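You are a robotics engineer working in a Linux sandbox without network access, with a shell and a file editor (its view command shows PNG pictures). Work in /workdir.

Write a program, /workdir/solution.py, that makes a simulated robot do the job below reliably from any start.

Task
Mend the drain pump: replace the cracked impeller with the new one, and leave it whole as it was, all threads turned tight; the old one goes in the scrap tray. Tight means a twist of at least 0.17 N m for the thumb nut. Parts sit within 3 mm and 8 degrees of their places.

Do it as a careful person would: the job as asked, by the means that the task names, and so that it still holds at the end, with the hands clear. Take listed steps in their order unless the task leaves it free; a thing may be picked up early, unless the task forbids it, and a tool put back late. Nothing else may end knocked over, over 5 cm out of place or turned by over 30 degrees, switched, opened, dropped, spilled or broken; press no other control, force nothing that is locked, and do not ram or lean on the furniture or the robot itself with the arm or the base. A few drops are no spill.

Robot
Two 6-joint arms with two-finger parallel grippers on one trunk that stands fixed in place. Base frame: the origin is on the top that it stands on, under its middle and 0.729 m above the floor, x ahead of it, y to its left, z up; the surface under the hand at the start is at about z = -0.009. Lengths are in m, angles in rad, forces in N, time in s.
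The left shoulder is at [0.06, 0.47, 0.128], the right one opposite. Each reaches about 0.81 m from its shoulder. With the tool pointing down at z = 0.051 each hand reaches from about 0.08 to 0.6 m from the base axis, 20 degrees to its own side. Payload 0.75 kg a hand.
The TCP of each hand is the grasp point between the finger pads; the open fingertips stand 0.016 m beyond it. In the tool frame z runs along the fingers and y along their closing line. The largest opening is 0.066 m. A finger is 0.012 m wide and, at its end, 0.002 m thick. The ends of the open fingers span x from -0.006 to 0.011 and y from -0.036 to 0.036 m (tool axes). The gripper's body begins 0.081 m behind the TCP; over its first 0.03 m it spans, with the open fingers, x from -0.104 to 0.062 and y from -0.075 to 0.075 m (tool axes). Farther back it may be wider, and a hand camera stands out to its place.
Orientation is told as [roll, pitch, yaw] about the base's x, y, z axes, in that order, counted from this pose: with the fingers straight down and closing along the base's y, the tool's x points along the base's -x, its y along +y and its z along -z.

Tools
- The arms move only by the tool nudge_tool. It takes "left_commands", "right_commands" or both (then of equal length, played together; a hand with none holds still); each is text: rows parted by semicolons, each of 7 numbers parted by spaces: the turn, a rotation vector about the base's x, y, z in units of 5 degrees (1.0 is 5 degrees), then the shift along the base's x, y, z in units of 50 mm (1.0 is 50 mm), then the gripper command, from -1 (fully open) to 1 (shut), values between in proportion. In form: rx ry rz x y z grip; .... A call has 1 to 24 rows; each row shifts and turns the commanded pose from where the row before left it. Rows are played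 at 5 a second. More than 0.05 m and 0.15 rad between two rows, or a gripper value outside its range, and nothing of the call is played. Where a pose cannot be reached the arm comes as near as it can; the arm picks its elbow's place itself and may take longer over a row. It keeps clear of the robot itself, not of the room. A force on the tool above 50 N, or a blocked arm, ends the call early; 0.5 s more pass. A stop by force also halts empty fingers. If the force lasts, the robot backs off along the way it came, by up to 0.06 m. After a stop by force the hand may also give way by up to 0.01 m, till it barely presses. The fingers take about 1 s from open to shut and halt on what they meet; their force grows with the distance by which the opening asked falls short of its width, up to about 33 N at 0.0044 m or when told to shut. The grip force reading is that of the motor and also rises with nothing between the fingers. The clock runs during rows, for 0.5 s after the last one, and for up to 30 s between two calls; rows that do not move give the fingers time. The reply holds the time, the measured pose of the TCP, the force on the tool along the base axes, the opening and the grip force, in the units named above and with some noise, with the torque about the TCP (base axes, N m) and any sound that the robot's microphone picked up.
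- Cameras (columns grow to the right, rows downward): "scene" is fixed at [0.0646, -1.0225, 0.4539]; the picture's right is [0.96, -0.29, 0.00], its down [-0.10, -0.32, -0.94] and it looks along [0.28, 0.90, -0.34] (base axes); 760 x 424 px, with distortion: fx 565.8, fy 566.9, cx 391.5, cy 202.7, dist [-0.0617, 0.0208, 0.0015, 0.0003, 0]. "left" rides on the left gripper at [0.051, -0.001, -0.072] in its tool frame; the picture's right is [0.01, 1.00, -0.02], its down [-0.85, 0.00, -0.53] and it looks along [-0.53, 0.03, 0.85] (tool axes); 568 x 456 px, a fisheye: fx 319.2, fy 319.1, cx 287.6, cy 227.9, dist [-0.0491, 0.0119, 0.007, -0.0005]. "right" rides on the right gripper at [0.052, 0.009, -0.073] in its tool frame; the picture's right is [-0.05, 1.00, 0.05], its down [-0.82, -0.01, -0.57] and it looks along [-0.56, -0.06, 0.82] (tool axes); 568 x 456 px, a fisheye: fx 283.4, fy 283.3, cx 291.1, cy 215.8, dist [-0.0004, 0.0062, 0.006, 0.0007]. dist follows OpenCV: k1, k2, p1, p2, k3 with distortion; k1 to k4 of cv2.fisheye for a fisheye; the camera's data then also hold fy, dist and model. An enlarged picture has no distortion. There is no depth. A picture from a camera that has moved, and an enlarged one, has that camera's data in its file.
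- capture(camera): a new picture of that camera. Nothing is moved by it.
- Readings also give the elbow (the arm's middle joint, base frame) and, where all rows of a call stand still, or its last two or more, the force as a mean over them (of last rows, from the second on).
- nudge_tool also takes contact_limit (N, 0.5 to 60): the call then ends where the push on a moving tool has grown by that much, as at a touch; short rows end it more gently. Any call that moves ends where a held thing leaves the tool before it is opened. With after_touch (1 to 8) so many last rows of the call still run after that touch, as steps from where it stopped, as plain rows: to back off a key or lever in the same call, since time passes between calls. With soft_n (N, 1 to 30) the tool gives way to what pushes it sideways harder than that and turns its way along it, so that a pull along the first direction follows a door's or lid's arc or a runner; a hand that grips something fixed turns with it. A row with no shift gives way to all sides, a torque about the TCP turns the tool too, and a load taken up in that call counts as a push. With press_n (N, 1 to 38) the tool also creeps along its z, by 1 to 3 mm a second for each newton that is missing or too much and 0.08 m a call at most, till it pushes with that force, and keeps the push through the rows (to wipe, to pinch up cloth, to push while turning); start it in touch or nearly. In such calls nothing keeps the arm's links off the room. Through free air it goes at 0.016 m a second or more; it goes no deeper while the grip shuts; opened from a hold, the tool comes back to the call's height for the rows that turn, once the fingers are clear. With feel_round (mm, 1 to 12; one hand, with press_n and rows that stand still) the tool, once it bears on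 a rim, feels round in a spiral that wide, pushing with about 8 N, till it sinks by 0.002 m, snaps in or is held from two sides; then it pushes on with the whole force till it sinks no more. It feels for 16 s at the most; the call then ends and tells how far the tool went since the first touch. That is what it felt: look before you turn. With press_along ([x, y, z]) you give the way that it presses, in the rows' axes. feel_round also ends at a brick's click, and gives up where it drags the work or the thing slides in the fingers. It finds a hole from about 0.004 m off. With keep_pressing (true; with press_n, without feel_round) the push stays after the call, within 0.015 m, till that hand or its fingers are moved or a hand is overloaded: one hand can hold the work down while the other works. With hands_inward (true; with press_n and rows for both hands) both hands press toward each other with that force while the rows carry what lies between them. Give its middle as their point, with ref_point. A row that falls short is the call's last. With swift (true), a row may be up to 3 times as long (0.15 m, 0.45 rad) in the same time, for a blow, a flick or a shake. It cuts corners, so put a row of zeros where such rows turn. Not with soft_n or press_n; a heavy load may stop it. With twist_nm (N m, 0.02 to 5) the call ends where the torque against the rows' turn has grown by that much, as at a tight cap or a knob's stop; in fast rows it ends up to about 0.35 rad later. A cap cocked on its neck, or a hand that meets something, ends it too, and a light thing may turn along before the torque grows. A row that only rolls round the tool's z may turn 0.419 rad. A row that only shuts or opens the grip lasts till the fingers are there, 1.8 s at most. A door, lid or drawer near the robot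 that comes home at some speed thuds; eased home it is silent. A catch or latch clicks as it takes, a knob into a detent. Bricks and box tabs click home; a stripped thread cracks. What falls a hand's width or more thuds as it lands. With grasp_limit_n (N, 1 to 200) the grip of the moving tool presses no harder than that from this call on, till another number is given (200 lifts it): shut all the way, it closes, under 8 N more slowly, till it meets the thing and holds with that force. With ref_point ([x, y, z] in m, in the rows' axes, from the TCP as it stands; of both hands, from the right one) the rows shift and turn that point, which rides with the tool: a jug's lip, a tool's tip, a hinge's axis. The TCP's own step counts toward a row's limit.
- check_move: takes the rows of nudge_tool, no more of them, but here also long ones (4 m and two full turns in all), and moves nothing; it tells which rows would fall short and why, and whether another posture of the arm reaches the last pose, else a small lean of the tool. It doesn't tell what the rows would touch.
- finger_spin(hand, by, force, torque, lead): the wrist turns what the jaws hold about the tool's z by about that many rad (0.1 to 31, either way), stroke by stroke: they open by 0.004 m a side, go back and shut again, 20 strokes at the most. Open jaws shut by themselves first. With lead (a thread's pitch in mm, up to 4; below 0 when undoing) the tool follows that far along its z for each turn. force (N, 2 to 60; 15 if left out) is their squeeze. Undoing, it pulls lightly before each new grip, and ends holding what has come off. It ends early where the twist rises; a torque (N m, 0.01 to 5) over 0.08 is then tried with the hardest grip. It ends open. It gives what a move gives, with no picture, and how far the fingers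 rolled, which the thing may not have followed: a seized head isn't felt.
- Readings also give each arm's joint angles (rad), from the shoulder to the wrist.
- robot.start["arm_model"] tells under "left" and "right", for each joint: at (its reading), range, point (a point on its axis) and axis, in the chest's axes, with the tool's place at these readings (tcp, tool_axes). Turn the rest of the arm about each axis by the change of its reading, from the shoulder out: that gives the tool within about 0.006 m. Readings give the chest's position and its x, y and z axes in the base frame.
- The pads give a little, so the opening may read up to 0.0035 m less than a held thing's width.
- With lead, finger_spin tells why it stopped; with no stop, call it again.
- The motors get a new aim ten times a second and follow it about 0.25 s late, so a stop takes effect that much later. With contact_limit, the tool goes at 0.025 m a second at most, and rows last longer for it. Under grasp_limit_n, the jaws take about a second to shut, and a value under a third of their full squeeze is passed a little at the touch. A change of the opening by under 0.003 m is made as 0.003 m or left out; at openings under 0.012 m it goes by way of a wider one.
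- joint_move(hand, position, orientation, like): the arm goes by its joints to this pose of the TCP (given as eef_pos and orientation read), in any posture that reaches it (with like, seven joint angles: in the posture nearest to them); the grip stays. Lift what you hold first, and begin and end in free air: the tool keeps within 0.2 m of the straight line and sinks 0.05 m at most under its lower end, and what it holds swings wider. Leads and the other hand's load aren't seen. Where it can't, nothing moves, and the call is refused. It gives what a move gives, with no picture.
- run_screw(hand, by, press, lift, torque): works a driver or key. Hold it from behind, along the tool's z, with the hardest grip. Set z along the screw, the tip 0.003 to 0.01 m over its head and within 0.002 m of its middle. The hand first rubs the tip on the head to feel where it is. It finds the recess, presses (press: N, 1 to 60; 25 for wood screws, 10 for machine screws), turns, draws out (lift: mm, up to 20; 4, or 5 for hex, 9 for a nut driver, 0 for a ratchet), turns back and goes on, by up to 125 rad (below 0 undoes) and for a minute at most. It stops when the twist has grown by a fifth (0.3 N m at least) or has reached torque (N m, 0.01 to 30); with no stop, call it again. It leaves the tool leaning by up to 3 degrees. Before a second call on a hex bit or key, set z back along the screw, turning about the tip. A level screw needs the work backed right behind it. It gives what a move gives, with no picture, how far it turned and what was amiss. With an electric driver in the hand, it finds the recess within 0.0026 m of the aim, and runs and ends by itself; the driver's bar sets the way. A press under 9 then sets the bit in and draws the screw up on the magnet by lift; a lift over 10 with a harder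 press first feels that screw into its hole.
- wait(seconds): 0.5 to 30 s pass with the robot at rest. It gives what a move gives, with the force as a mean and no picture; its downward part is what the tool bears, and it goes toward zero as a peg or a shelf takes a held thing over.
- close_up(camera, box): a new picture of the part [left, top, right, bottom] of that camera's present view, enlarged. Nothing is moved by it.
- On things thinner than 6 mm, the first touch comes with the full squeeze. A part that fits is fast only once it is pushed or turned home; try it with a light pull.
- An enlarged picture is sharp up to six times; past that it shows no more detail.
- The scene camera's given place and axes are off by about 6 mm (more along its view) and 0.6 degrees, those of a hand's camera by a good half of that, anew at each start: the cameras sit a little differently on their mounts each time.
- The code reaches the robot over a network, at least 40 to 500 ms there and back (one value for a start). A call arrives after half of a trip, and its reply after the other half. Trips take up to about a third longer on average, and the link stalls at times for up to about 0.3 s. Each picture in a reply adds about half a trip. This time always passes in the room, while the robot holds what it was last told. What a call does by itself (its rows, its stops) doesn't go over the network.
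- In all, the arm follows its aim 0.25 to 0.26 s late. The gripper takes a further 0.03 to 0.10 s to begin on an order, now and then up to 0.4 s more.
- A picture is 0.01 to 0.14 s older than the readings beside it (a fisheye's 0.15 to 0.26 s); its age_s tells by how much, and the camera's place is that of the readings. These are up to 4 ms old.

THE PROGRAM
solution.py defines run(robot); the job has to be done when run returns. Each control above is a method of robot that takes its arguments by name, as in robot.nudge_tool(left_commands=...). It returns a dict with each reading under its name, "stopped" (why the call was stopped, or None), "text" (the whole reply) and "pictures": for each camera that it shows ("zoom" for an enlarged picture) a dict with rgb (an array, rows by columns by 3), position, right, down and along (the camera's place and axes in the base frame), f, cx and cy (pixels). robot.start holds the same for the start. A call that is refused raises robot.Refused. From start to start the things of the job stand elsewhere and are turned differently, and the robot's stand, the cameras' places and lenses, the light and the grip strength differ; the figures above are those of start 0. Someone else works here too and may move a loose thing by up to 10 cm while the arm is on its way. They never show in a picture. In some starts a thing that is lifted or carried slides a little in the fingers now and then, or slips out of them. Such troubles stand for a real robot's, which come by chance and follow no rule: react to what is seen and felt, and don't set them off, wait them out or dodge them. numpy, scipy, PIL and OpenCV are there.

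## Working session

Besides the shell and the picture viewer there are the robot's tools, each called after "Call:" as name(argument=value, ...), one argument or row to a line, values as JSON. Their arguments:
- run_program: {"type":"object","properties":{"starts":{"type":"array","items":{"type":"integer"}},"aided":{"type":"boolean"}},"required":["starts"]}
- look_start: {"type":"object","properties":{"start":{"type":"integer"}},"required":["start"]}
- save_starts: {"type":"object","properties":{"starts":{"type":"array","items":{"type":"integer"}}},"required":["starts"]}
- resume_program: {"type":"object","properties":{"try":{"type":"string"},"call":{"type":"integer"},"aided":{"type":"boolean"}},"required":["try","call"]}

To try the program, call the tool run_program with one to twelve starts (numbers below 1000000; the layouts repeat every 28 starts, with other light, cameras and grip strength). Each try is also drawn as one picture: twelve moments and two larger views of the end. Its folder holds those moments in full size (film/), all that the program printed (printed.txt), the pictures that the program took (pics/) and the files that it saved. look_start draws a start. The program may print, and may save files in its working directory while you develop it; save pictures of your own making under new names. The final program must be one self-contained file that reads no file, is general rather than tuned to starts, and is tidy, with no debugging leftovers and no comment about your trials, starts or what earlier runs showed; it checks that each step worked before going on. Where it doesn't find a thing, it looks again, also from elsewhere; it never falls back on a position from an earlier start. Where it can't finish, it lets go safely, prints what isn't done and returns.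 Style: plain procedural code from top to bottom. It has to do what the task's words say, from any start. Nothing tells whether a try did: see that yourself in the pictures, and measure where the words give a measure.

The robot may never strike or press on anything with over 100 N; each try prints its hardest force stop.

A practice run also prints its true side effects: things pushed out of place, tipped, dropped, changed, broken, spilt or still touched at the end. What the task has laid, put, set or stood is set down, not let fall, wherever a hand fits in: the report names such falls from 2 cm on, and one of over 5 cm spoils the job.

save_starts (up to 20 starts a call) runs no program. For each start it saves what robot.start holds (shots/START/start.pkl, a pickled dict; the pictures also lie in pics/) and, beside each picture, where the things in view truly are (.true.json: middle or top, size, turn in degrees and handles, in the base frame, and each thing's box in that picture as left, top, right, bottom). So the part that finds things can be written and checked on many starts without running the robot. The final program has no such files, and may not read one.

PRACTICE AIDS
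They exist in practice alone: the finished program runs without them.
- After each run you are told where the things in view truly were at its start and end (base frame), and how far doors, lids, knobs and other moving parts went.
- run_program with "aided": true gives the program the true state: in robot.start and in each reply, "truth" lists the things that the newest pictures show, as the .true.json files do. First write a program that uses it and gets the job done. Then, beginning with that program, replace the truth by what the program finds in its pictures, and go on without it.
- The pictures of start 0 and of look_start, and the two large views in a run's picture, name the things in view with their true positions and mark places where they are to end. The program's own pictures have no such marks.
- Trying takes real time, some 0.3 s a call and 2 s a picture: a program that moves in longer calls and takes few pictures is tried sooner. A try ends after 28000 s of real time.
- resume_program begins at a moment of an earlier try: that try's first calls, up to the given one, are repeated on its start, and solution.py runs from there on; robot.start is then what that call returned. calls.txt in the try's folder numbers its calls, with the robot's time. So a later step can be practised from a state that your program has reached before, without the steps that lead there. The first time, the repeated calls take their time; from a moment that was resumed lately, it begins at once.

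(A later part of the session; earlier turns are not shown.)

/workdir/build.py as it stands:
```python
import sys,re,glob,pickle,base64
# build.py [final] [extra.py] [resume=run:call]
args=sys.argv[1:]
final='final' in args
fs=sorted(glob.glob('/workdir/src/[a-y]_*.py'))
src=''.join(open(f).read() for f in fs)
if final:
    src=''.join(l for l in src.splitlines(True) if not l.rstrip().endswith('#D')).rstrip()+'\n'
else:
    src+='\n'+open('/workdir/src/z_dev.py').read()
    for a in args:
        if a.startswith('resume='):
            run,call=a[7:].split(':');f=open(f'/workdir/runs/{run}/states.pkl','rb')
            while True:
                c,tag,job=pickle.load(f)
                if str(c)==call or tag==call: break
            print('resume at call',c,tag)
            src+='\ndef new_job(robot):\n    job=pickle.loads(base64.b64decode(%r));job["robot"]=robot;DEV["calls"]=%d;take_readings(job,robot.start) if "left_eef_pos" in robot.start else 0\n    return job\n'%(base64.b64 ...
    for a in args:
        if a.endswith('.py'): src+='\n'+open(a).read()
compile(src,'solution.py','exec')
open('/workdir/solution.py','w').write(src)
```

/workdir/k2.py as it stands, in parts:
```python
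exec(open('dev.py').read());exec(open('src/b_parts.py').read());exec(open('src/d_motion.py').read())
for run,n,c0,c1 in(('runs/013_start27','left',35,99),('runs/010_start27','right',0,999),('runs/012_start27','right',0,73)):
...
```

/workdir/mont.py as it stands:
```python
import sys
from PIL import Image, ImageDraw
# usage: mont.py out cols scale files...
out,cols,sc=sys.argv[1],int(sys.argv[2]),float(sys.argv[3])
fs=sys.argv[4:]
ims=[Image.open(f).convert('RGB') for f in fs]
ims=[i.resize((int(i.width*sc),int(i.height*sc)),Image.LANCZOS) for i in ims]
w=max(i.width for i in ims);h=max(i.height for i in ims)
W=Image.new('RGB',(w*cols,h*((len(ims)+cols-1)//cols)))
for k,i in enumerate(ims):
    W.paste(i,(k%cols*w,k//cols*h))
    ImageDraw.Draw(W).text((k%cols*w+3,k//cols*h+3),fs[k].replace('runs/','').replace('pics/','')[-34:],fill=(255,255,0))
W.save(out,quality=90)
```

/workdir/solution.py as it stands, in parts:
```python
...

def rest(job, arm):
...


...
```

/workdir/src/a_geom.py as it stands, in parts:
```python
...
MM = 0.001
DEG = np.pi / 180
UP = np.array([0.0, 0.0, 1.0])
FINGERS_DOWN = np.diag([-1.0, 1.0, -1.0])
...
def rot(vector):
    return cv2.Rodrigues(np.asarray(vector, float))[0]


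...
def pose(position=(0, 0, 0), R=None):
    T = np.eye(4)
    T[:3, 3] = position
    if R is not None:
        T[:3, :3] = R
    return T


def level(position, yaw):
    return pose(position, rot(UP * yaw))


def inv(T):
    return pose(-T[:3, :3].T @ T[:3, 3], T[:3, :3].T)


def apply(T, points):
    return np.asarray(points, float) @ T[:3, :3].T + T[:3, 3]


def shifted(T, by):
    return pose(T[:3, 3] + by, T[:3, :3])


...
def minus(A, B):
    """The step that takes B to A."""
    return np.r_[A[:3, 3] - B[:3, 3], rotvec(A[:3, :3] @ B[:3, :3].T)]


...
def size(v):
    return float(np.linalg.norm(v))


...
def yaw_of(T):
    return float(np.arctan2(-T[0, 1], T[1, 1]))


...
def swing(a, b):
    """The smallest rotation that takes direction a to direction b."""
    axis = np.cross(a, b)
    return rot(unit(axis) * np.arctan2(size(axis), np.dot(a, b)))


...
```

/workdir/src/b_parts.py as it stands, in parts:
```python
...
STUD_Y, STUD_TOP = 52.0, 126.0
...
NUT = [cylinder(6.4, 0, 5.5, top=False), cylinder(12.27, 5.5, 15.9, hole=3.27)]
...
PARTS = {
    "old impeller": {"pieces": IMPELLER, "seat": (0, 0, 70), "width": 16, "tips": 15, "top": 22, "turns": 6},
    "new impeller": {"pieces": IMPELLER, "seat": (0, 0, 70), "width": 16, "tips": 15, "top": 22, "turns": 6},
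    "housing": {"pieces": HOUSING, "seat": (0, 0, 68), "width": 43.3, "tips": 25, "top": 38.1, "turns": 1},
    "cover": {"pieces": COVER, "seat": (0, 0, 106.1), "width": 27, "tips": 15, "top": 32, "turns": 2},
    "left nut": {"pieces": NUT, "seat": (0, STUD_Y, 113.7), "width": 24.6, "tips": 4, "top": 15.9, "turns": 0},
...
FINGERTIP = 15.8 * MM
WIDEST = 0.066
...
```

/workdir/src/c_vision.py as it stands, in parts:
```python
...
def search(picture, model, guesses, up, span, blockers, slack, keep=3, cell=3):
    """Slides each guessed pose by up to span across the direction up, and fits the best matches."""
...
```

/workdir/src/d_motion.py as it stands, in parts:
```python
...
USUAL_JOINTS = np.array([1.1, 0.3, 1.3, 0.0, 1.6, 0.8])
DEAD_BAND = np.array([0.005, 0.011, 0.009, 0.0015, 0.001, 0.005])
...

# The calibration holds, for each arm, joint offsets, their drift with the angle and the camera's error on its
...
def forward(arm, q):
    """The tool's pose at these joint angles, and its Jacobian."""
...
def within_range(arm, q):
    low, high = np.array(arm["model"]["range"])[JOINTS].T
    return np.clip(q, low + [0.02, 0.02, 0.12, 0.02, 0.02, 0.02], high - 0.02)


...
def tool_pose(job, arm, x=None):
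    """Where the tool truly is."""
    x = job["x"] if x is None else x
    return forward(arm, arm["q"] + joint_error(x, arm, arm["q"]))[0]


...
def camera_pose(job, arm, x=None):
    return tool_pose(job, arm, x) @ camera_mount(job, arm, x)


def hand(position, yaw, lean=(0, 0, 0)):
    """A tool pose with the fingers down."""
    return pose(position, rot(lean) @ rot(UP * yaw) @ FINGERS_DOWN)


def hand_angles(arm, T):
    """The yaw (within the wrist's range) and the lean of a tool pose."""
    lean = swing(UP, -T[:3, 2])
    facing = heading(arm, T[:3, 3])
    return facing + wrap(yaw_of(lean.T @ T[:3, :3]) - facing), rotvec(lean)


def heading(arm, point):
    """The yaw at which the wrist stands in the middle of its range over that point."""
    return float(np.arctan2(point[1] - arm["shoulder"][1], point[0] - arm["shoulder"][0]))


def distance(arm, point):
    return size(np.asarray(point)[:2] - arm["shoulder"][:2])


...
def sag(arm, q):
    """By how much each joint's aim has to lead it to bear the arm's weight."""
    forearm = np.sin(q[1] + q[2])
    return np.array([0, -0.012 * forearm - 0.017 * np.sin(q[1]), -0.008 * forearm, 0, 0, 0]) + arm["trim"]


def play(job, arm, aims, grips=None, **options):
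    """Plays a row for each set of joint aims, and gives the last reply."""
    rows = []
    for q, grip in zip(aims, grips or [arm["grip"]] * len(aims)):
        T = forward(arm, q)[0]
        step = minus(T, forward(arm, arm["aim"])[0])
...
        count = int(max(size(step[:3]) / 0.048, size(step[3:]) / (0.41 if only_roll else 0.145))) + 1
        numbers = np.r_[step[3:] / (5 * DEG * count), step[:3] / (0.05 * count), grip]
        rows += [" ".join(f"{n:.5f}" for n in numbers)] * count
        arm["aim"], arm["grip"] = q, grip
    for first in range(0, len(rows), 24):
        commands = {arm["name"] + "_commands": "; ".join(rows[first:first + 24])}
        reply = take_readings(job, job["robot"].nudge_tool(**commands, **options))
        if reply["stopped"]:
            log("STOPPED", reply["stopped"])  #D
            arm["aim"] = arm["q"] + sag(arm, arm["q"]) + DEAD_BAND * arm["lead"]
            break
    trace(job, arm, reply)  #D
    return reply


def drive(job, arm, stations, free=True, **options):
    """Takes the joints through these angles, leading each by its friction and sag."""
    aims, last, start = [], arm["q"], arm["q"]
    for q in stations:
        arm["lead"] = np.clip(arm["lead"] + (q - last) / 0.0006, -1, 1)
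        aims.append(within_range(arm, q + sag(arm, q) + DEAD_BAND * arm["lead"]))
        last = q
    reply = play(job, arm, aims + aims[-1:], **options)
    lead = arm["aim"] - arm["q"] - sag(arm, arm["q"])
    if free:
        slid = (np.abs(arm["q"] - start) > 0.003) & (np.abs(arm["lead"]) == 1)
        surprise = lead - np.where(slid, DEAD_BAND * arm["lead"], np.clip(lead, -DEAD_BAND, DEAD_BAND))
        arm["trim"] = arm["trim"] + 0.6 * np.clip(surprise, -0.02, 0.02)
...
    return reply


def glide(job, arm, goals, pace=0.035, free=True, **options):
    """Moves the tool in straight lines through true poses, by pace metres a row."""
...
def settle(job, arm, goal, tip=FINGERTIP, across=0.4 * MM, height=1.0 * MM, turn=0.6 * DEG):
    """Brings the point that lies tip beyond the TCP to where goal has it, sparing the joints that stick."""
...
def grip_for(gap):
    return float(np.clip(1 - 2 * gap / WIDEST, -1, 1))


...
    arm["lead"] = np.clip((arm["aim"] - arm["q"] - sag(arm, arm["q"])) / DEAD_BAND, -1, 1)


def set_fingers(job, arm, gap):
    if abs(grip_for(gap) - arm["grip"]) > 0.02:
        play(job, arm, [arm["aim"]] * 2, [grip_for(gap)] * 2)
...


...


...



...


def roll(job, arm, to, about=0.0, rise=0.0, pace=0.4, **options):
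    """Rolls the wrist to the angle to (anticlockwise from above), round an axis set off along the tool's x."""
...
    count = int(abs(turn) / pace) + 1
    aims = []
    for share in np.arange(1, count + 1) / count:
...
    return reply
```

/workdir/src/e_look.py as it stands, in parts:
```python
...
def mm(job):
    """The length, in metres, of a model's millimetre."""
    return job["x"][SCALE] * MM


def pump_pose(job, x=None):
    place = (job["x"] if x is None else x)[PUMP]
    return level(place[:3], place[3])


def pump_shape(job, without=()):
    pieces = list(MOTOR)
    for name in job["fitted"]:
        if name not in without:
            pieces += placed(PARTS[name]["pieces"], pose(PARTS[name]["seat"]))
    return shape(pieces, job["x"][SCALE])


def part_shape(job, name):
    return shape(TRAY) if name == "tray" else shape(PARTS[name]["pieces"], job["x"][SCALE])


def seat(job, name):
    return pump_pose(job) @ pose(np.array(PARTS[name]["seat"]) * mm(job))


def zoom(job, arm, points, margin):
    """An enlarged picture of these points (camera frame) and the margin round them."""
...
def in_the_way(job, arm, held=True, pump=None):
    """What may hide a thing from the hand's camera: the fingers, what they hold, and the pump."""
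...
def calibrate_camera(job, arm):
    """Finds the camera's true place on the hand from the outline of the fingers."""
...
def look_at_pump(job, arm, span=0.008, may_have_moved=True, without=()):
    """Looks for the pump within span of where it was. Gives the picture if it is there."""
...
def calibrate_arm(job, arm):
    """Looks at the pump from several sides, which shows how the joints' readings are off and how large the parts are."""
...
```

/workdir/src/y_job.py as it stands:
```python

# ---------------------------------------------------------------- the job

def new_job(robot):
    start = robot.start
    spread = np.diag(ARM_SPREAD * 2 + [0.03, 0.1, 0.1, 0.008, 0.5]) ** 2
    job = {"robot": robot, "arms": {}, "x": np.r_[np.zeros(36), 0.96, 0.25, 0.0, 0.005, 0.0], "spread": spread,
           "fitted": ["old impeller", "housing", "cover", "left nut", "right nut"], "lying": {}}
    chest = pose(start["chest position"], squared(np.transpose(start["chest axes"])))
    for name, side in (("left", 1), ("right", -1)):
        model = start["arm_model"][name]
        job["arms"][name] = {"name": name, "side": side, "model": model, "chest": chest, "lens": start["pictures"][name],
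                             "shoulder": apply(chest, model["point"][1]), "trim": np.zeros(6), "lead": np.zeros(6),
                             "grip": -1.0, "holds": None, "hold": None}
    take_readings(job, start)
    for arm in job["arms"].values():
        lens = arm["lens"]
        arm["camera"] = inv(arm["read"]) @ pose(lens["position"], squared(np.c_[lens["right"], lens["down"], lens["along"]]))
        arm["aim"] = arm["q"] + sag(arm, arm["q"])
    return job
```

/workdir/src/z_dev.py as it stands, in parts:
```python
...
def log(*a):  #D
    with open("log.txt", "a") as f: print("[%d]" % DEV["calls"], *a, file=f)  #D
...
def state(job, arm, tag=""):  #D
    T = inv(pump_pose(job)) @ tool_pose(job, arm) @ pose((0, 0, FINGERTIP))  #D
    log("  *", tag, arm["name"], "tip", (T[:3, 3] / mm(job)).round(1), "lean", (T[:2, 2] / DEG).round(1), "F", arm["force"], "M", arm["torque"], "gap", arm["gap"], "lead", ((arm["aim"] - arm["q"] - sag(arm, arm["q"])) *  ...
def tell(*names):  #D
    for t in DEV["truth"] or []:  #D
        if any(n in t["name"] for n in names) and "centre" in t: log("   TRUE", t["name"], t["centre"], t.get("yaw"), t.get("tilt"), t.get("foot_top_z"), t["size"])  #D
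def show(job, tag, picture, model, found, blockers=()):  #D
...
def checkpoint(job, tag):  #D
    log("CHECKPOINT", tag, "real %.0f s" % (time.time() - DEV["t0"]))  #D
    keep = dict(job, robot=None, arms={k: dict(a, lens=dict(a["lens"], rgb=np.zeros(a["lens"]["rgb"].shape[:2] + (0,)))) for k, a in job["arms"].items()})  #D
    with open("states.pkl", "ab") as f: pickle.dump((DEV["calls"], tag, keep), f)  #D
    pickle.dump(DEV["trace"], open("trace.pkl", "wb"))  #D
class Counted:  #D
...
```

```bash
cd /workdir && git init -q 2>/dev/null; mv src/g_job.py src/y_job.py; python3 - <<'EOF'
s=open('src/d_motion.py').read()
s=s.replace('''DEAD_BAND = np.array([0.005, 0.011, 0.009, 0.0015, 0.001, 0.005])
''','''DEAD_BAND = np.array([0.005, 0.011, 0.009, 0.0015, 0.001, 0.005])
STIFFNESS = np.array([75.0, 250.0, 190.0, 65.0, 90.0, 15.0])
''')
s=s.replace('''def set_fingers(job, arm, gap):
    if abs(grip_for(gap) - arm["grip"]) > 0.02:
        play(job, arm, [arm["aim"]] * 2, [grip_for(gap)] * 2)
''','''def note_lead(arm):
    arm["lead"] = np.clip((arm["aim"] - arm["q"] - sag(arm, arm["q"])) / DEAD_BAND, -1, 1)


def set_fingers(job, arm, gap):
    if abs(grip_for(gap) - arm["grip"]) > 0.02:
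        play(job, arm, [arm["aim"]] * 2, [grip_for(gap)] * 2)
        note_lead(arm)


def ease(job, arm, gap=None):
    """Stops pushing and lets the arm hang where it is; then opens the fingers to gap."""
    aim = arm["q"] + sag(arm, arm["q"]) + DEAD_BAND * (0, -0.5, 0, 0, 0, 0)
    play(job, arm, [aim] * 3, [arm["grip"]] * 2 + [arm["grip"] if gap is None else grip_for(gap)])
    note_lead(arm)


def push(job, arm, newtons):
    """Bears straight down on what the hand touches (or pulls up, below zero)."""
    torques = -newtons * forward(arm, arm["q"])[1][2]
    lead = torques / STIFFNESS + DEAD_BAND * np.clip(torques / 0.5, -0.8, 0.8)
    play(job, arm, [within_range(arm, arm["q"] + sag(arm, arm["q"]) + lead)] * 3)
    note_lead(arm)
''')
s=s.replace('''    arm["lead"] = np.clip((arm["aim"] - arm["q"] - sag(arm, arm["q"])) / DEAD_BAND, -1, 1)
    return reply''','''    note_lead(arm)
    return reply''')
s=s[:s.index('def roll(')]+'''def wrist_angle(arm):
    return arm["side"] * arm["aim"][5]


def roll(job, arm, to, about=0.0, rise=0.0, pace=0.4, **options):
    """Rolls the wrist to the angle to (anticlockwise from above), round an axis set off along the tool's x."""
    first, turn = arm["aim"], to - wrist_angle(arm)
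    start, J = forward(arm, first)
    count = int(abs(turn) / pace) + 1
    aims = []
    for share in np.arange(1, count + 1) / count:
        orbit = apply(start @ level((about, 0, 0), -turn * share), (-about, 0, 0)) - start[:3, 3]
        wrist = np.linalg.solve(J[:2, 3:5], orbit[:2])
        aims.append(first + np.r_[0, rise * share / J[2, 1], 0, wrist, arm["side"] * turn * share])
    reply = play(job, arm, aims + aims[-1:] * 2, **options)
    note_lead(arm)
    return reply
'''
s=s.replace('only_roll = size(np.cross(step[3:], T[:3, 2])) < 1e-4','only_roll = size(np.cross(step[3:], T[:3, 2])) < 0.008')
open('src/d_motion.py','w').write(s)
EOF
cat > src/f_find.py <<'EOF'


# ---------------------------------------------------------------- finding loose things and free places

LYING = (0.01, 1.2 * MM, 0.7 * DEG, 10 * DEG)
LOOSE = (0.01, 0.008, 12 * DEG, 10 * DEG)
HELD = (3 * MM, 3 * MM, 4 * DEG, 4 * DEG)


def turned(T, name, span, step):
    """T turned about its own axis by up to span each way, as far as its symmetry tells turns apart."""
    turns = PARTS[name]["turns"] if name in PARTS else 2
    span = min(span, np.pi / turns) if turns else 0
    count = int(np.ceil(span / step))
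    return [T @ level((0, 0, 0), angle) for angle in np.linspace(-span, span, 2 * count + 1)]


def radius_of(model):
    return float(np.linalg.norm(model["edges"][:, :2], axis=1).max())


def match(job, arm, name, guesses, span, turn, slack, picture=None, keep=3):
    """The best fit of a thing within span and turn of the guessed poses; "at" is its pose in the base frame."""
    model, view = part_shape(job, name), inv(camera_pose(job, arm))
    blockers = in_the_way(job, arm, arm["holds"] != name, pump_shape(job, [name]))
    picture = picture or zoom(job, arm, apply(view @ guesses[0], model["edges"][:, :3]), span)
    radius = radius_of(model) * picture["f"] / max((view @ guesses[0])[2, 3], 0.03)
    cell = int(np.clip(radius / 22, 2, 6))
    guesses = [view @ T for guess in guesses for T in turned(guess, name, turn, 1.8 * cell / radius)]
    fits = search(picture, model, guesses, view[:3, 2], span, blockers, slack, keep, cell)
    if not fits:
        return {"score": 0.0, "count": 0, "at": inv(view) @ guesses[0]}
    if keep > 1: show(job, name, picture, model, fits[0], blockers)  #D
    share = min(fits[0]["count"] / (0.25 * len(model["edges"])), 1)
    return dict(fits[0], at=inv(view) @ fits[0]["pose"], score=fits[0]["score"] * share, picture=picture)


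def see_hold(job, arm, span=5 * MM):
    """Measures how the held part sits in the fingers. False if it is no longer there."""
    name = arm["holds"]
    if arm["gap"] > 0.4 * PARTS[name]["width"] * mm(job):
        found = match(job, arm, name, [tool_pose(job, arm) @ arm["hold"]], span, 3 * DEG, HELD)
        if found["score"] > 0.5:
            log("   hold", name, (minus(inv(tool_pose(job, arm)) @ found["at"], arm["hold"]) * 1000).round(1))  #D
            arm["hold"] = inv(tool_pose(job, arm)) @ found["at"]
            return True
    return False
EOF
cat > src/g_handle.py <<'EOF'


# ---------------------------------------------------------------- handling parts

PAD_MIDDLE = 3.0 * MM
NUT_AXIS = 2.0 * MM
WRIST_END = 2.85


def held_pose(job, arm):
    return tool_pose(job, arm) @ arm["hold"]


def travel(job, arm, goal):
    """Goes to goal at a height at which the fingers, and what they hold, clear the pump."""
    now = tool_pose(job, arm)
    hang = max(FINGERTIP, arm["hold"][2, 3] if arm["holds"] else 0)
    top = max([STUD_TOP] + [PARTS[name]["seat"][2] + PARTS[name]["top"] for name in job["fitted"]])
    height = pump_pose(job)[2, 3] + top * mm(job) + hang + 0.018
    glide(job, arm, [shifted(T, UP * (height - T[2, 3])) for T in (now, goal) if T[2, 3] < height - 0.003] + [goal])


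def rest(job, arm):
    goal = hand((0.22, 0.3 * arm["side"], 0.29), -0.6 * arm["side"])
    if size(minus(goal, tool_pose(job, arm))) > 0.05:
        travel(job, arm, goal)


def grasp_pose(job, name, T, yaw, lean=0.0):
    """The tool's pose that has the part at T between the pads, leaning away from the shoulder by lean."""
    tips = apply(T, UP * PARTS[name]["tips"] * mm(job))
    R = swing(UP, T[:3, 2]) @ rot(UP * yaw) @ rot((0, -lean, 0)) @ FINGERS_DOWN
    return pose(tips, R) @ pose((-NUT_AXIS if "nut" in name else -PAD_MIDDLE, 0, -FINGERTIP))


def open_round(job, name):
    return min(PARTS[name]["width"] * mm(job) + 0.012, WIDEST)


def shut_on(job, arm, name, T):
    """Shuts the fingers on the part that lies at T."""
    set_fingers(job, arm, 0)
    if abs(arm["gap"] + 1.5 * MM - PARTS[name]["width"] * mm(job)) > 3.5 * MM:
        log("   GAP", name, arm["gap"])  #D
        ease(job, arm, open_round(job, name))
        return False
    arm["holds"], arm["hold"] = name, inv(tool_pose(job, arm)) @ T
    return True
EOF
python3 - <<'EOF'
s=open('/workdir/src/y_job.py').read();s=s[:s.index('\n\ndef rest(')];open('/workdir/src/y_job.py','w').write(s)
EOF
cat > x4.py <<'EOF'
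def nut_h(job,arm,name,h):
    f=match(job,arm,name,[shifted(seat(job,name),UP*(h+d*MM)) for d in(0,-1.5,1.5)],4*MM,0,(.3*MM,3*MM,.3*DEG,.1))
    p=(inv(seat(job,name))@f['at'])[:3,3];log('   NUT',(p*1000).round(2));return p[2]
def off(job,arm,name):
    S=seat(job,name);G=grasp_pose(job,name,S,heading(arm,S[:3,3]));set_fingers(job,arm,open_round(job,name))
    travel(job,arm,shifted(G,UP*.03));look_at_pump(job,arm);h=nut_h(job,arm,name,0);tell('nut')
    glide(job,arm,[shifted(grasp_pose(job,name,seat(job,name),heading(arm,S[:3,3])),UP*.002)],.008);ease(job,arm)
    for i in range(8):
        roll(job,arm,-WRIST_END,NUT_AXIS);state(job,arm,'back')
        if i in(0,1,4): look_at_pump(job,arm,without=[name])
        settle(job,arm,grasp_pose(job,name,shifted(seat(job,name),UP*h*.8),hand_angles(arm,tool_pose(job,arm))[0]),.012,1*MM,1.2*MM,.1)
        assert shut_on(job,arm,name,shifted(seat(job,name),UP*h));state(job,arm,'shut')
        if i==0:
            push(job,arm,8);state(job,arm,'push')
            for d in(.03,.03,.04,.1,.2): roll(job,arm,wrist_angle(arm)+d,NUT_AXIS);state(job,arm,'break')
            ease(job,arm);state(job,arm,'ease')
        roll(job,arm,WRIST_END if i<7 else 0,NUT_AXIS,.9*MM*(i<6));h=min(h+.9*MM,5.5*MM);state(job,arm,'rolled')
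        if i<7: arm['holds']=None;ease(job,arm,open_round(job,name))
    job['fitted'].remove(name)
    see_hold(job,arm);glide(job,arm,[shifted(tool_pose(job,arm),UP*.004)],.002,free=False);state(job,arm,'pull');see_hold(job,arm);tell('nut')
    glide(job,arm,[shifted(tool_pose(job,arm),UP*.012)],.004);state(job,arm,'pull')
def put(job,arm,x,y):
    name=arm['holds'];p=apply(pump_pose(job),(x,y,0));now=held_pose(job,arm)
    T=level(p,yaw_of(now)+heading(arm,p)-heading(arm,now[:3,3]))
    travel(job,arm,shifted(T,UP*.02)@inv(arm['hold']));state(job,arm,'above');see_hold(job,arm)
    for d in(4,-1,-2.5):
        glide(job,arm,[shifted(T,UP*d*MM)@inv(arm['hold'])],.004,free=d>0);state(job,arm,'down %.1f'%((held_pose(job,arm)-T)[2,3]*1000))
    ease(job,arm,open_round(job,name));arm['holds']=None;state(job,arm,'open');job['lying'][name]=T
    glide(job,arm,[shifted(tool_pose(job,arm),UP*.04)])
    f=match(job,arm,name,[T],.008,.1,LYING);log('  LIES',(minus(f['at'],T)*1000).round(1));tell(name.split()[-1])
def lift(job,arm,name,by,lean,yaw):
    set_fingers(job,arm,open_round(job,name))
    travel(job,arm,shifted(grasp_pose(job,name,seat(job,name),yaw,lean),UP*.035));look_at_pump(job,arm)
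    f=match(job,arm,name,[seat(job,name)],.004,.05 if lean else .6,HELD);log('  SEAT',(minus(f['at'],seat(job,name))*1000).round(1));T=f['at'];T=level(T[:3,3],yaw_of(T))
    G=grasp_pose(job,name,T,yaw,lean)
    glide(job,arm,[shifted(G,UP*.002)],.008);settle(job,arm,G,across=.6*MM);assert shut_on(job,arm,name,T);state(job,arm,'shut');see_hold(job,arm);job['fitted'].remove(name)
    checkpoint(job,'grip '+name)
    for d in by:
        glide(job,arm,[shifted(G,UP*d*MM)],.003,free=False);state(job,arm,'lift');look_at_pump(job,arm);see_hold(job,arm);tell(name.split()[-1],'motor')
def survey(job,arm):
    s=arm['side'];set_fingers(job,arm,WIDEST)
    for x,y,z,yaw,lean in((0,.03,.175,1.1,.3),(-.04,.02,.17,0,.35),(0,.09,.2,1.2,0)):
        travel(job,arm,pose(pump_pose(job)[:3,3]+(x,y*s,z),rot(UP*-yaw*s)@rot((0,-lean,0))@FINGERS_DOWN));look_at_pump(job,arm);tell('impeller')
def run(robot):
    robot=Counted(robot);job=new_job(robot);L,R=job['arms']['left'],job['arms']['right']
    for a in(L,R): calibrate_camera(job,a)
    glide(job,R,[hand((0.22,-0.12,0.3),0.3,(0.15,0.35,0))])
    assert look_at_pump(job,R,0.11)
    calibrate_arm(job,R);rest(job,R)
    calibrate_arm(job,L)
    off(job,L,'left nut');put(job,L,.1,.12);rest(job,L);checkpoint(job,'left off')
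    off(job,R,'right nut');put(job,R,.105,-.05);rest(job,R);checkpoint(job,'right off')
    p=pump_pose(job)[:3,3];lean=float(np.clip((distance(L,p)-.5)/.25,.01,.4))
    lift(job,L,'cover',(4,12,26),lean,heading(L,p));put(job,L,.06,.24);survey(job,L);rest(job,L);checkpoint(job,'cover off')
    lift(job,L,'housing',(4,20,40,66),lean,heading(L,p));put(job,L,-.06,.18);survey(job,L);rest(job,L);checkpoint(job,'housing off')
    survey(job,R);rest(job,R);checkpoint(job,'open')
EOF
python3 build.py x4.py
```

```text
(no output)
```

Call:
run_program(
  starts=[27,4,8,24],
  aided=true,
)

```text
start 27: the program ran to its end; ended at 407 s after 250 calls; force stops 0; side effects: none; picture: runs/014_start27/film.png
truly, at the start (base frame, m): new impeller middle [0.136, -0.065, 0.022], turned -6.0 degrees; pump housing middle [0.245, -0.012, 0.098], turned -88.0 degrees; inlet cover middle [0.261, -0.012, 0.133], turned -88.0 degrees; thumb nut middle [0.26, 0.04, 0.133], turned -88.0 degrees; thumb nut middle [0.263, -0.064, 0.133], turned -88.0 degrees; scrap top [0.301, -0.246, 0.015], turned 90.0 degrees; pump motor middle [0.266, -0.012, 0.074], turned -88.0 degrees; scrap tray middle [0.301, -0.246, 0.022], turned 90.0 degrees; pump repair board middle [0.26, -0.022, 0.005], turned -90.0 degrees; leaflet middle [0.518, -0.389, 0.132], turned -89.0 degrees
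truly, at the end (base frame, m): new impeller middle [0.136, -0.065, 0.022], turned -6.0 degrees; pump housing middle [0.176, 0.165, 0.03], turned -87.0 degrees; inlet cover middle [0.311, 0.23, 0.027], turned -63.0 degrees; thumb nut middle [0.358, 0.113, 0.019], turned -148.0 degrees; thumb nut middle [0.369, -0.057, 0.019], turned -177.0 degrees; cracked impeller middle [0.261, -0.011, 0.092], turned -88.0 degrees; scrap top [0.301, -0.246, 0.015], turned 90.0 degrees; scrap tray middle [0.301, -0.246, 0.022], turned 90.0 degrees; bleach jug middle [0.441, 0.498, 0.145], turned 149.0 degrees; leaflet middle [0.518, -0.389, 0.132], turned -89.0 degrees; pump motor middle [0.266, -0.011, 0.074], turned -88.0 degrees; pump repair board middle [0.26, -0.022, 0.005], turned -90.0 degrees
truly, parts that move: iron heat dial turns from 0 (shut) to 270 (open) degrees: 0 at the start, 0 to 0 on the way, 0 at the end

start 4: the program crashed; ended at 23 s after 15 calls; force stops 1, the hardest at 53 N; side effects: dp nut0 is still touched; picture: runs/014_start4/film.png
truly, at the start (base frame, m): new impeller middle [0.192, -0.22, 0.018], turned 177.0 degrees; pump housing middle [0.256, -0.075, 0.09], turned -98.0 degrees; inlet cover middle [0.272, -0.078, 0.123], turned -98.0 degrees; thumb nut middle [0.279, -0.029, 0.123], turned -98.0 degrees; thumb nut middle [0.265, -0.126, 0.123], turned -98.0 degrees; scrap top [0.362, -0.26, 0.011], turned 102.0 degrees; pump motor middle [0.277, -0.078, 0.067], turned -98.0 degrees; leaflet middle [0.563, -0.367, 0.129], turned -85.0 degrees; pump repair board middle [0.272, -0.054, 0.002], turned -84.0 degrees; scrap tray middle [0.362, -0.26, 0.018], turned 102.0 degrees; cream pillowcase middle [0.806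, -0.385, 0.159], its own corners [[0.67, -0.215, 0.156], [0.671, -0.222, 0.158], [0.669, -0.221, 0.16], [0.677, -0.216, 0.16]], 28% lying open; orange t-shirt middle [0.364, -0.714, 0.022], its own corners (two of the hem, then the upper outer ends) [[0.382, -0.72, -0.003], [0.342, -0.666, -0.003], [0.317, -0.632, 0.001], [0.437, -0.78, -0.003]], the middle of its top edge [0.351, -0.6, -0.003], 24% lying open
truly, at the end (base frame, m): new impeller middle [0.192, -0.22, 0.018], turned 177.0 degrees; pump housing middle [0.256, -0.075, 0.09], turned -98.0 degrees; inlet cover middle [0.272, -0.077, 0.123], turned -98.0 degrees; thumb nut middle [0.279, -0.029, 0.123], turned -102.0 degrees; thumb nut middle [0.265, -0.126, 0.123], turned -98.0 degrees; scrap top [0.362, -0.26, 0.011], turned 102.0 degrees; pump motor middle [0.277, -0.078, 0.067], turned -98.0 degrees; pump repair board middle [0.272, -0.054, 0.002], turned -84.0 degrees; scrap tray middle [0.362, -0.26, 0.018], turned 102.0 degrees; leaflet middle [0.563, -0.367, 0.129], turned -85.0 degrees
Traceback (most recent call last):
  File "solution.py", line 959, in run
    calibrate_arm(job,R);rest(job,R)
                         ~~~~^^^^^^^
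  File "solution.py", line 824, in rest
    travel(job, arm, goal)
    ~~~~~~^^^^^^^^^^^^^^^^
  File "solution.py", line 818, in travel
    glide(job, arm, [shifted(T, UP * (height - T[2, 3])) for T in (now, goal) if T[2, 3] < height - 0.003] + [goal])
    ~~~~~^^^^^^^^^^^^^^^^^^^^^^^^^^^^^^^^^^^^^^^^^^^^^^^^^^^^^^^^^^^^^^^^^^^^^^^^^^^^^^^^^^^^^^^^^^^^^^^^^^^^^^^^^^^
  File "solution.py", line 540, in glide
    return drive(job, arm, stations, free, **options)
  File "solution.py", line 517, in drive
    reply = play(job, arm, aims + aims[-1:], **options)
  File "solution.py", line 501, in play
    reply = take_readings(job, job["robot"].nudge_tool(**commands, **options))
                               ~~~~~~~~~~~~~~~~~~~~~~~^^^^^^^^^^^^^^^^^^^^^^^
  File "solution.py", line 906, in f
    r = getattr(s.r, k)(**a)  #D
Refused: row 1 steps farther than a row can; nothing moved

start 8: the program ran to its end; ended at 446 s after 260 calls; force stops 0; side effects: none; picture: runs/014_start8/film.png
truly, at the start (base frame, m): new impeller middle [0.17, -0.252, 0.018], turned -171.0 degrees; pump housing middle [0.227, -0.027, 0.089], turned -87.0 degrees; inlet cover middle [0.243, -0.026, 0.122], turned -87.0 degrees; thumb nut middle [0.241, 0.023, 0.122], turned -87.0 degrees; thumb nut middle [0.246, -0.075, 0.122], turned -87.0 degrees; scrap top [0.289, -0.284, 0.011], turned 92.0 degrees; pump motor middle [0.248, -0.026, 0.067], turned -87.0 degrees; pump repair board middle [0.235, -0.043, 0.001], turned -92.0 degrees; scrap tray middle [0.289, -0.284, 0.018], turned 92.0 degrees; leaflet middle [0.471, -0.43, 0.128], turned -94.0 degrees; cream pillowcase middle [0.715, -0.447, 0.159], its own corners [[0.605, -0.259, 0.156], [0.605, -0.266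, 0.158], [0.603, -0.265, 0.159], [0.612, -0.261, 0.16]], 28% lying open
truly, at the end (base frame, m): new impeller middle [0.17, -0.252, 0.018], turned -171.0 degrees; pump housing middle [0.16, 0.147, 0.025], turned -86.0 degrees; inlet cover middle [0.291, 0.215, 0.022], turned -64.0 degrees; thumb nut middle [0.335, 0.102, 0.015], turned -162.0 degrees; thumb nut middle [0.353, -0.066, 0.015], turned 153.0 degrees; cracked impeller middle [0.244, -0.026, 0.084], turned -87.0 degrees; scrap top [0.289, -0.284, 0.011], turned 92.0 degrees; scrap tray middle [0.289, -0.284, 0.018], turned 92.0 degrees; washing soda box middle [0.416, 0.464, 0.091], turned 22.0 degrees; leaflet middle [0.471, -0.43, 0.128], turned -94.0 degrees; pump motor middle [0.249, -0.026, 0.067], turned -87.0 degrees; pump repair board middle [0.235, -0.043, 0.001], turned -92.0 degrees
truly, parts that move: iron heat dial turns from 0 (shut) to 270 (open) degrees: 0 at the start, 0 to 0 on the way, 0 at the end

start 24: the program crashed; ended at 10 s after 10 calls; force stops 0; side effects: none; picture: runs/014_start24/film.png
truly, at the start (base frame, m): new impeller middle [0.259, -0.13, 0.018], turned 146.0 degrees; pump housing middle [0.24, 0.035, 0.09], turned -83.0 degrees; inlet cover middle [0.256, 0.037, 0.123], turned -83.0 degrees; thumb nut middle [0.249, 0.086, 0.123], turned -83.0 degrees; thumb nut middle [0.262, -0.012, 0.123], turned -83.0 degrees; scrap top [0.349, -0.171, 0.011], turned 83.0 degrees; pump motor middle [0.26, 0.038, 0.067], turned -83.0 degrees; pump repair board middle [0.248, 0.041, 0.002], turned -80.0 degrees; scrap tray middle [0.349, -0.171, 0.018], turned 83.0 degrees; foam seal can middle [0.341, -0.399, 0.091], turned 176.0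 degrees; iron heat dial middle [0.739, 0.135, 0.236], turned to 0.0 degrees (shut 0.0, open 270.0); iron middle [0.736, 0.15, 0.232], turned -80.0 degrees; leaflet middle [0.567, -0.301, 0.129], turned -77.0 degrees
truly, at the end (base frame, m): new impeller middle [0.259, -0.13, 0.018], turned 146.0 degrees; pump housing middle [0.24, 0.035, 0.09], turned -83.0 degrees; inlet cover middle [0.256, 0.037, 0.123], turned -83.0 degrees; thumb nut middle [0.249, 0.086, 0.123], turned -83.0 degrees; thumb nut middle [0.262, -0.012, 0.123], turned -83.0 degrees; scrap top [0.349, -0.171, 0.011], turned 83.0 degrees; foam seal can middle [0.341, -0.399, 0.091], turned 176.0 degrees; scrap tray middle [0.349, -0.171, 0.018], turned 83.0 degrees; pump motor middle [0.26, 0.038, 0.067], turned -83.0 degrees; pump repair board middle [0.248, 0.041, 0.002], turned -80.0 degrees; leaflet middle [0.567, -0.301, 0.129], turned -77.0 degrees; empty jar middle [0.391, 0.578, 0.054], turned -88.0 degrees
truly, parts that move: iron heat dial turns from 0 (shut) to 270 (open) degrees: 0 at the start, 0 to 0 on the way, 0 at the end
Traceback (most recent call last):
  File "solution.py", line 956, in run
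    for a in(L,R): calibrate_camera(job,a)
                   ~~~~~~~~~~~~~~~~^^^^^^^
  File "solution.py", line 693, in calibrate_camera
    raise RuntimeError(f"the {arm['name']} camera does not show its fingers clearly")
RuntimeError: the right camera does not show its fingers clearly
```

```bash
cd /workdir; cut -c1-220 runs/014_start4/log.txt; cut -c1-200 runs/014_start24/log.txt; python3 mont.py v/a.jpg 4 0.7 runs/014_start4/d*.jpg runs/014_start24/pics/*zoom.png
```

```text
[1] STOPPED stopped in row 7 (left hand): the force on the tool passed its limit at 53 N (the readings are from after the stop); the commanded pose is now the measured one
[1] TEXT ['stops so far: 1, the hardest at 53 N', 'stopped in row 7 (left hand): the force on the tool passed its limit at 53 N (the readings are from after the stop); the commanded pose is now the measured one']
[2]   saw d0002_001_fingers score 1.00 263
[2] camera [ 4.0269  0.9709 -3.4081  3.2695 -0.7817 -5.8792]
[3] TEXT ['stops so far: 1, the hardest at 53 N']
[4]   saw d0004_002_fingers score 0.99 261
[4] camera [ 4.0412  3.074  -1.7707  1.6476 -0.8262 -1.1142]
[5] TEXT ['stops so far: 1, the hardest at 53 N']
[6]   saw d0006_003_pump score 0.82 556
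[6]    learn right True chi 1.3 pump [ 0.276  -0.0812  0.0046 -0.1212] scale 0.9583 [  1.  -1.  -2. -34.  -5.  -2.]
[7] TEXT ['stops so far: 1, the hardest at 53 N']
[8]   saw d0008_004_pump score 0.81 567
[8]    learn right False chi 2.4 pump [ 0.2783 -0.0807  0.0068 -0.1543] scale 0.9477 [  1.   1.   2. -37. -22.  27.]
[9] TEXT ['stops so far: 1, the hardest at 53 N']
[10]   saw d0010_005_pump score 0.84 512
[10]    learn right False chi 0.6 pump [ 0.279  -0.0801  0.0063 -0.1556] scale 0.9479 [  1.   3.   0. -37. -23.  28.]
[11] TEXT ['right hand out of reach, approached as far as the arm can: row 12 (row 12: the arm would meet the other arm; short by 0.002 m and 0.07 rad)', 'stops so far: 1, the hardest at 53 N']
[12]   saw d0012_006_pump score 0.81 450
[12]    learn right False chi 2.6 pump [ 0.2787 -0.0803  0.0062 -0.1555] scale 0.9484 [  1.   3.   0. -36. -22.  28.]
[13] TEXT ['stops so far: 1, the hardest at 53 N']
[14]   saw d0014_007_pump score 0.89 467
[14]    learn right False chi 2.0 pump [ 0.2791 -0.0798  0.0061 -0.156 ] scale 0.9480 [  1.   5.  -2. -36. -22.  29.]
[2]   saw d0002_001_fingers score 0.94 244
[2] camera [ 0.0618 -0.8037  4.2774 -0.0404 -0.2182 -3.194 ]
```

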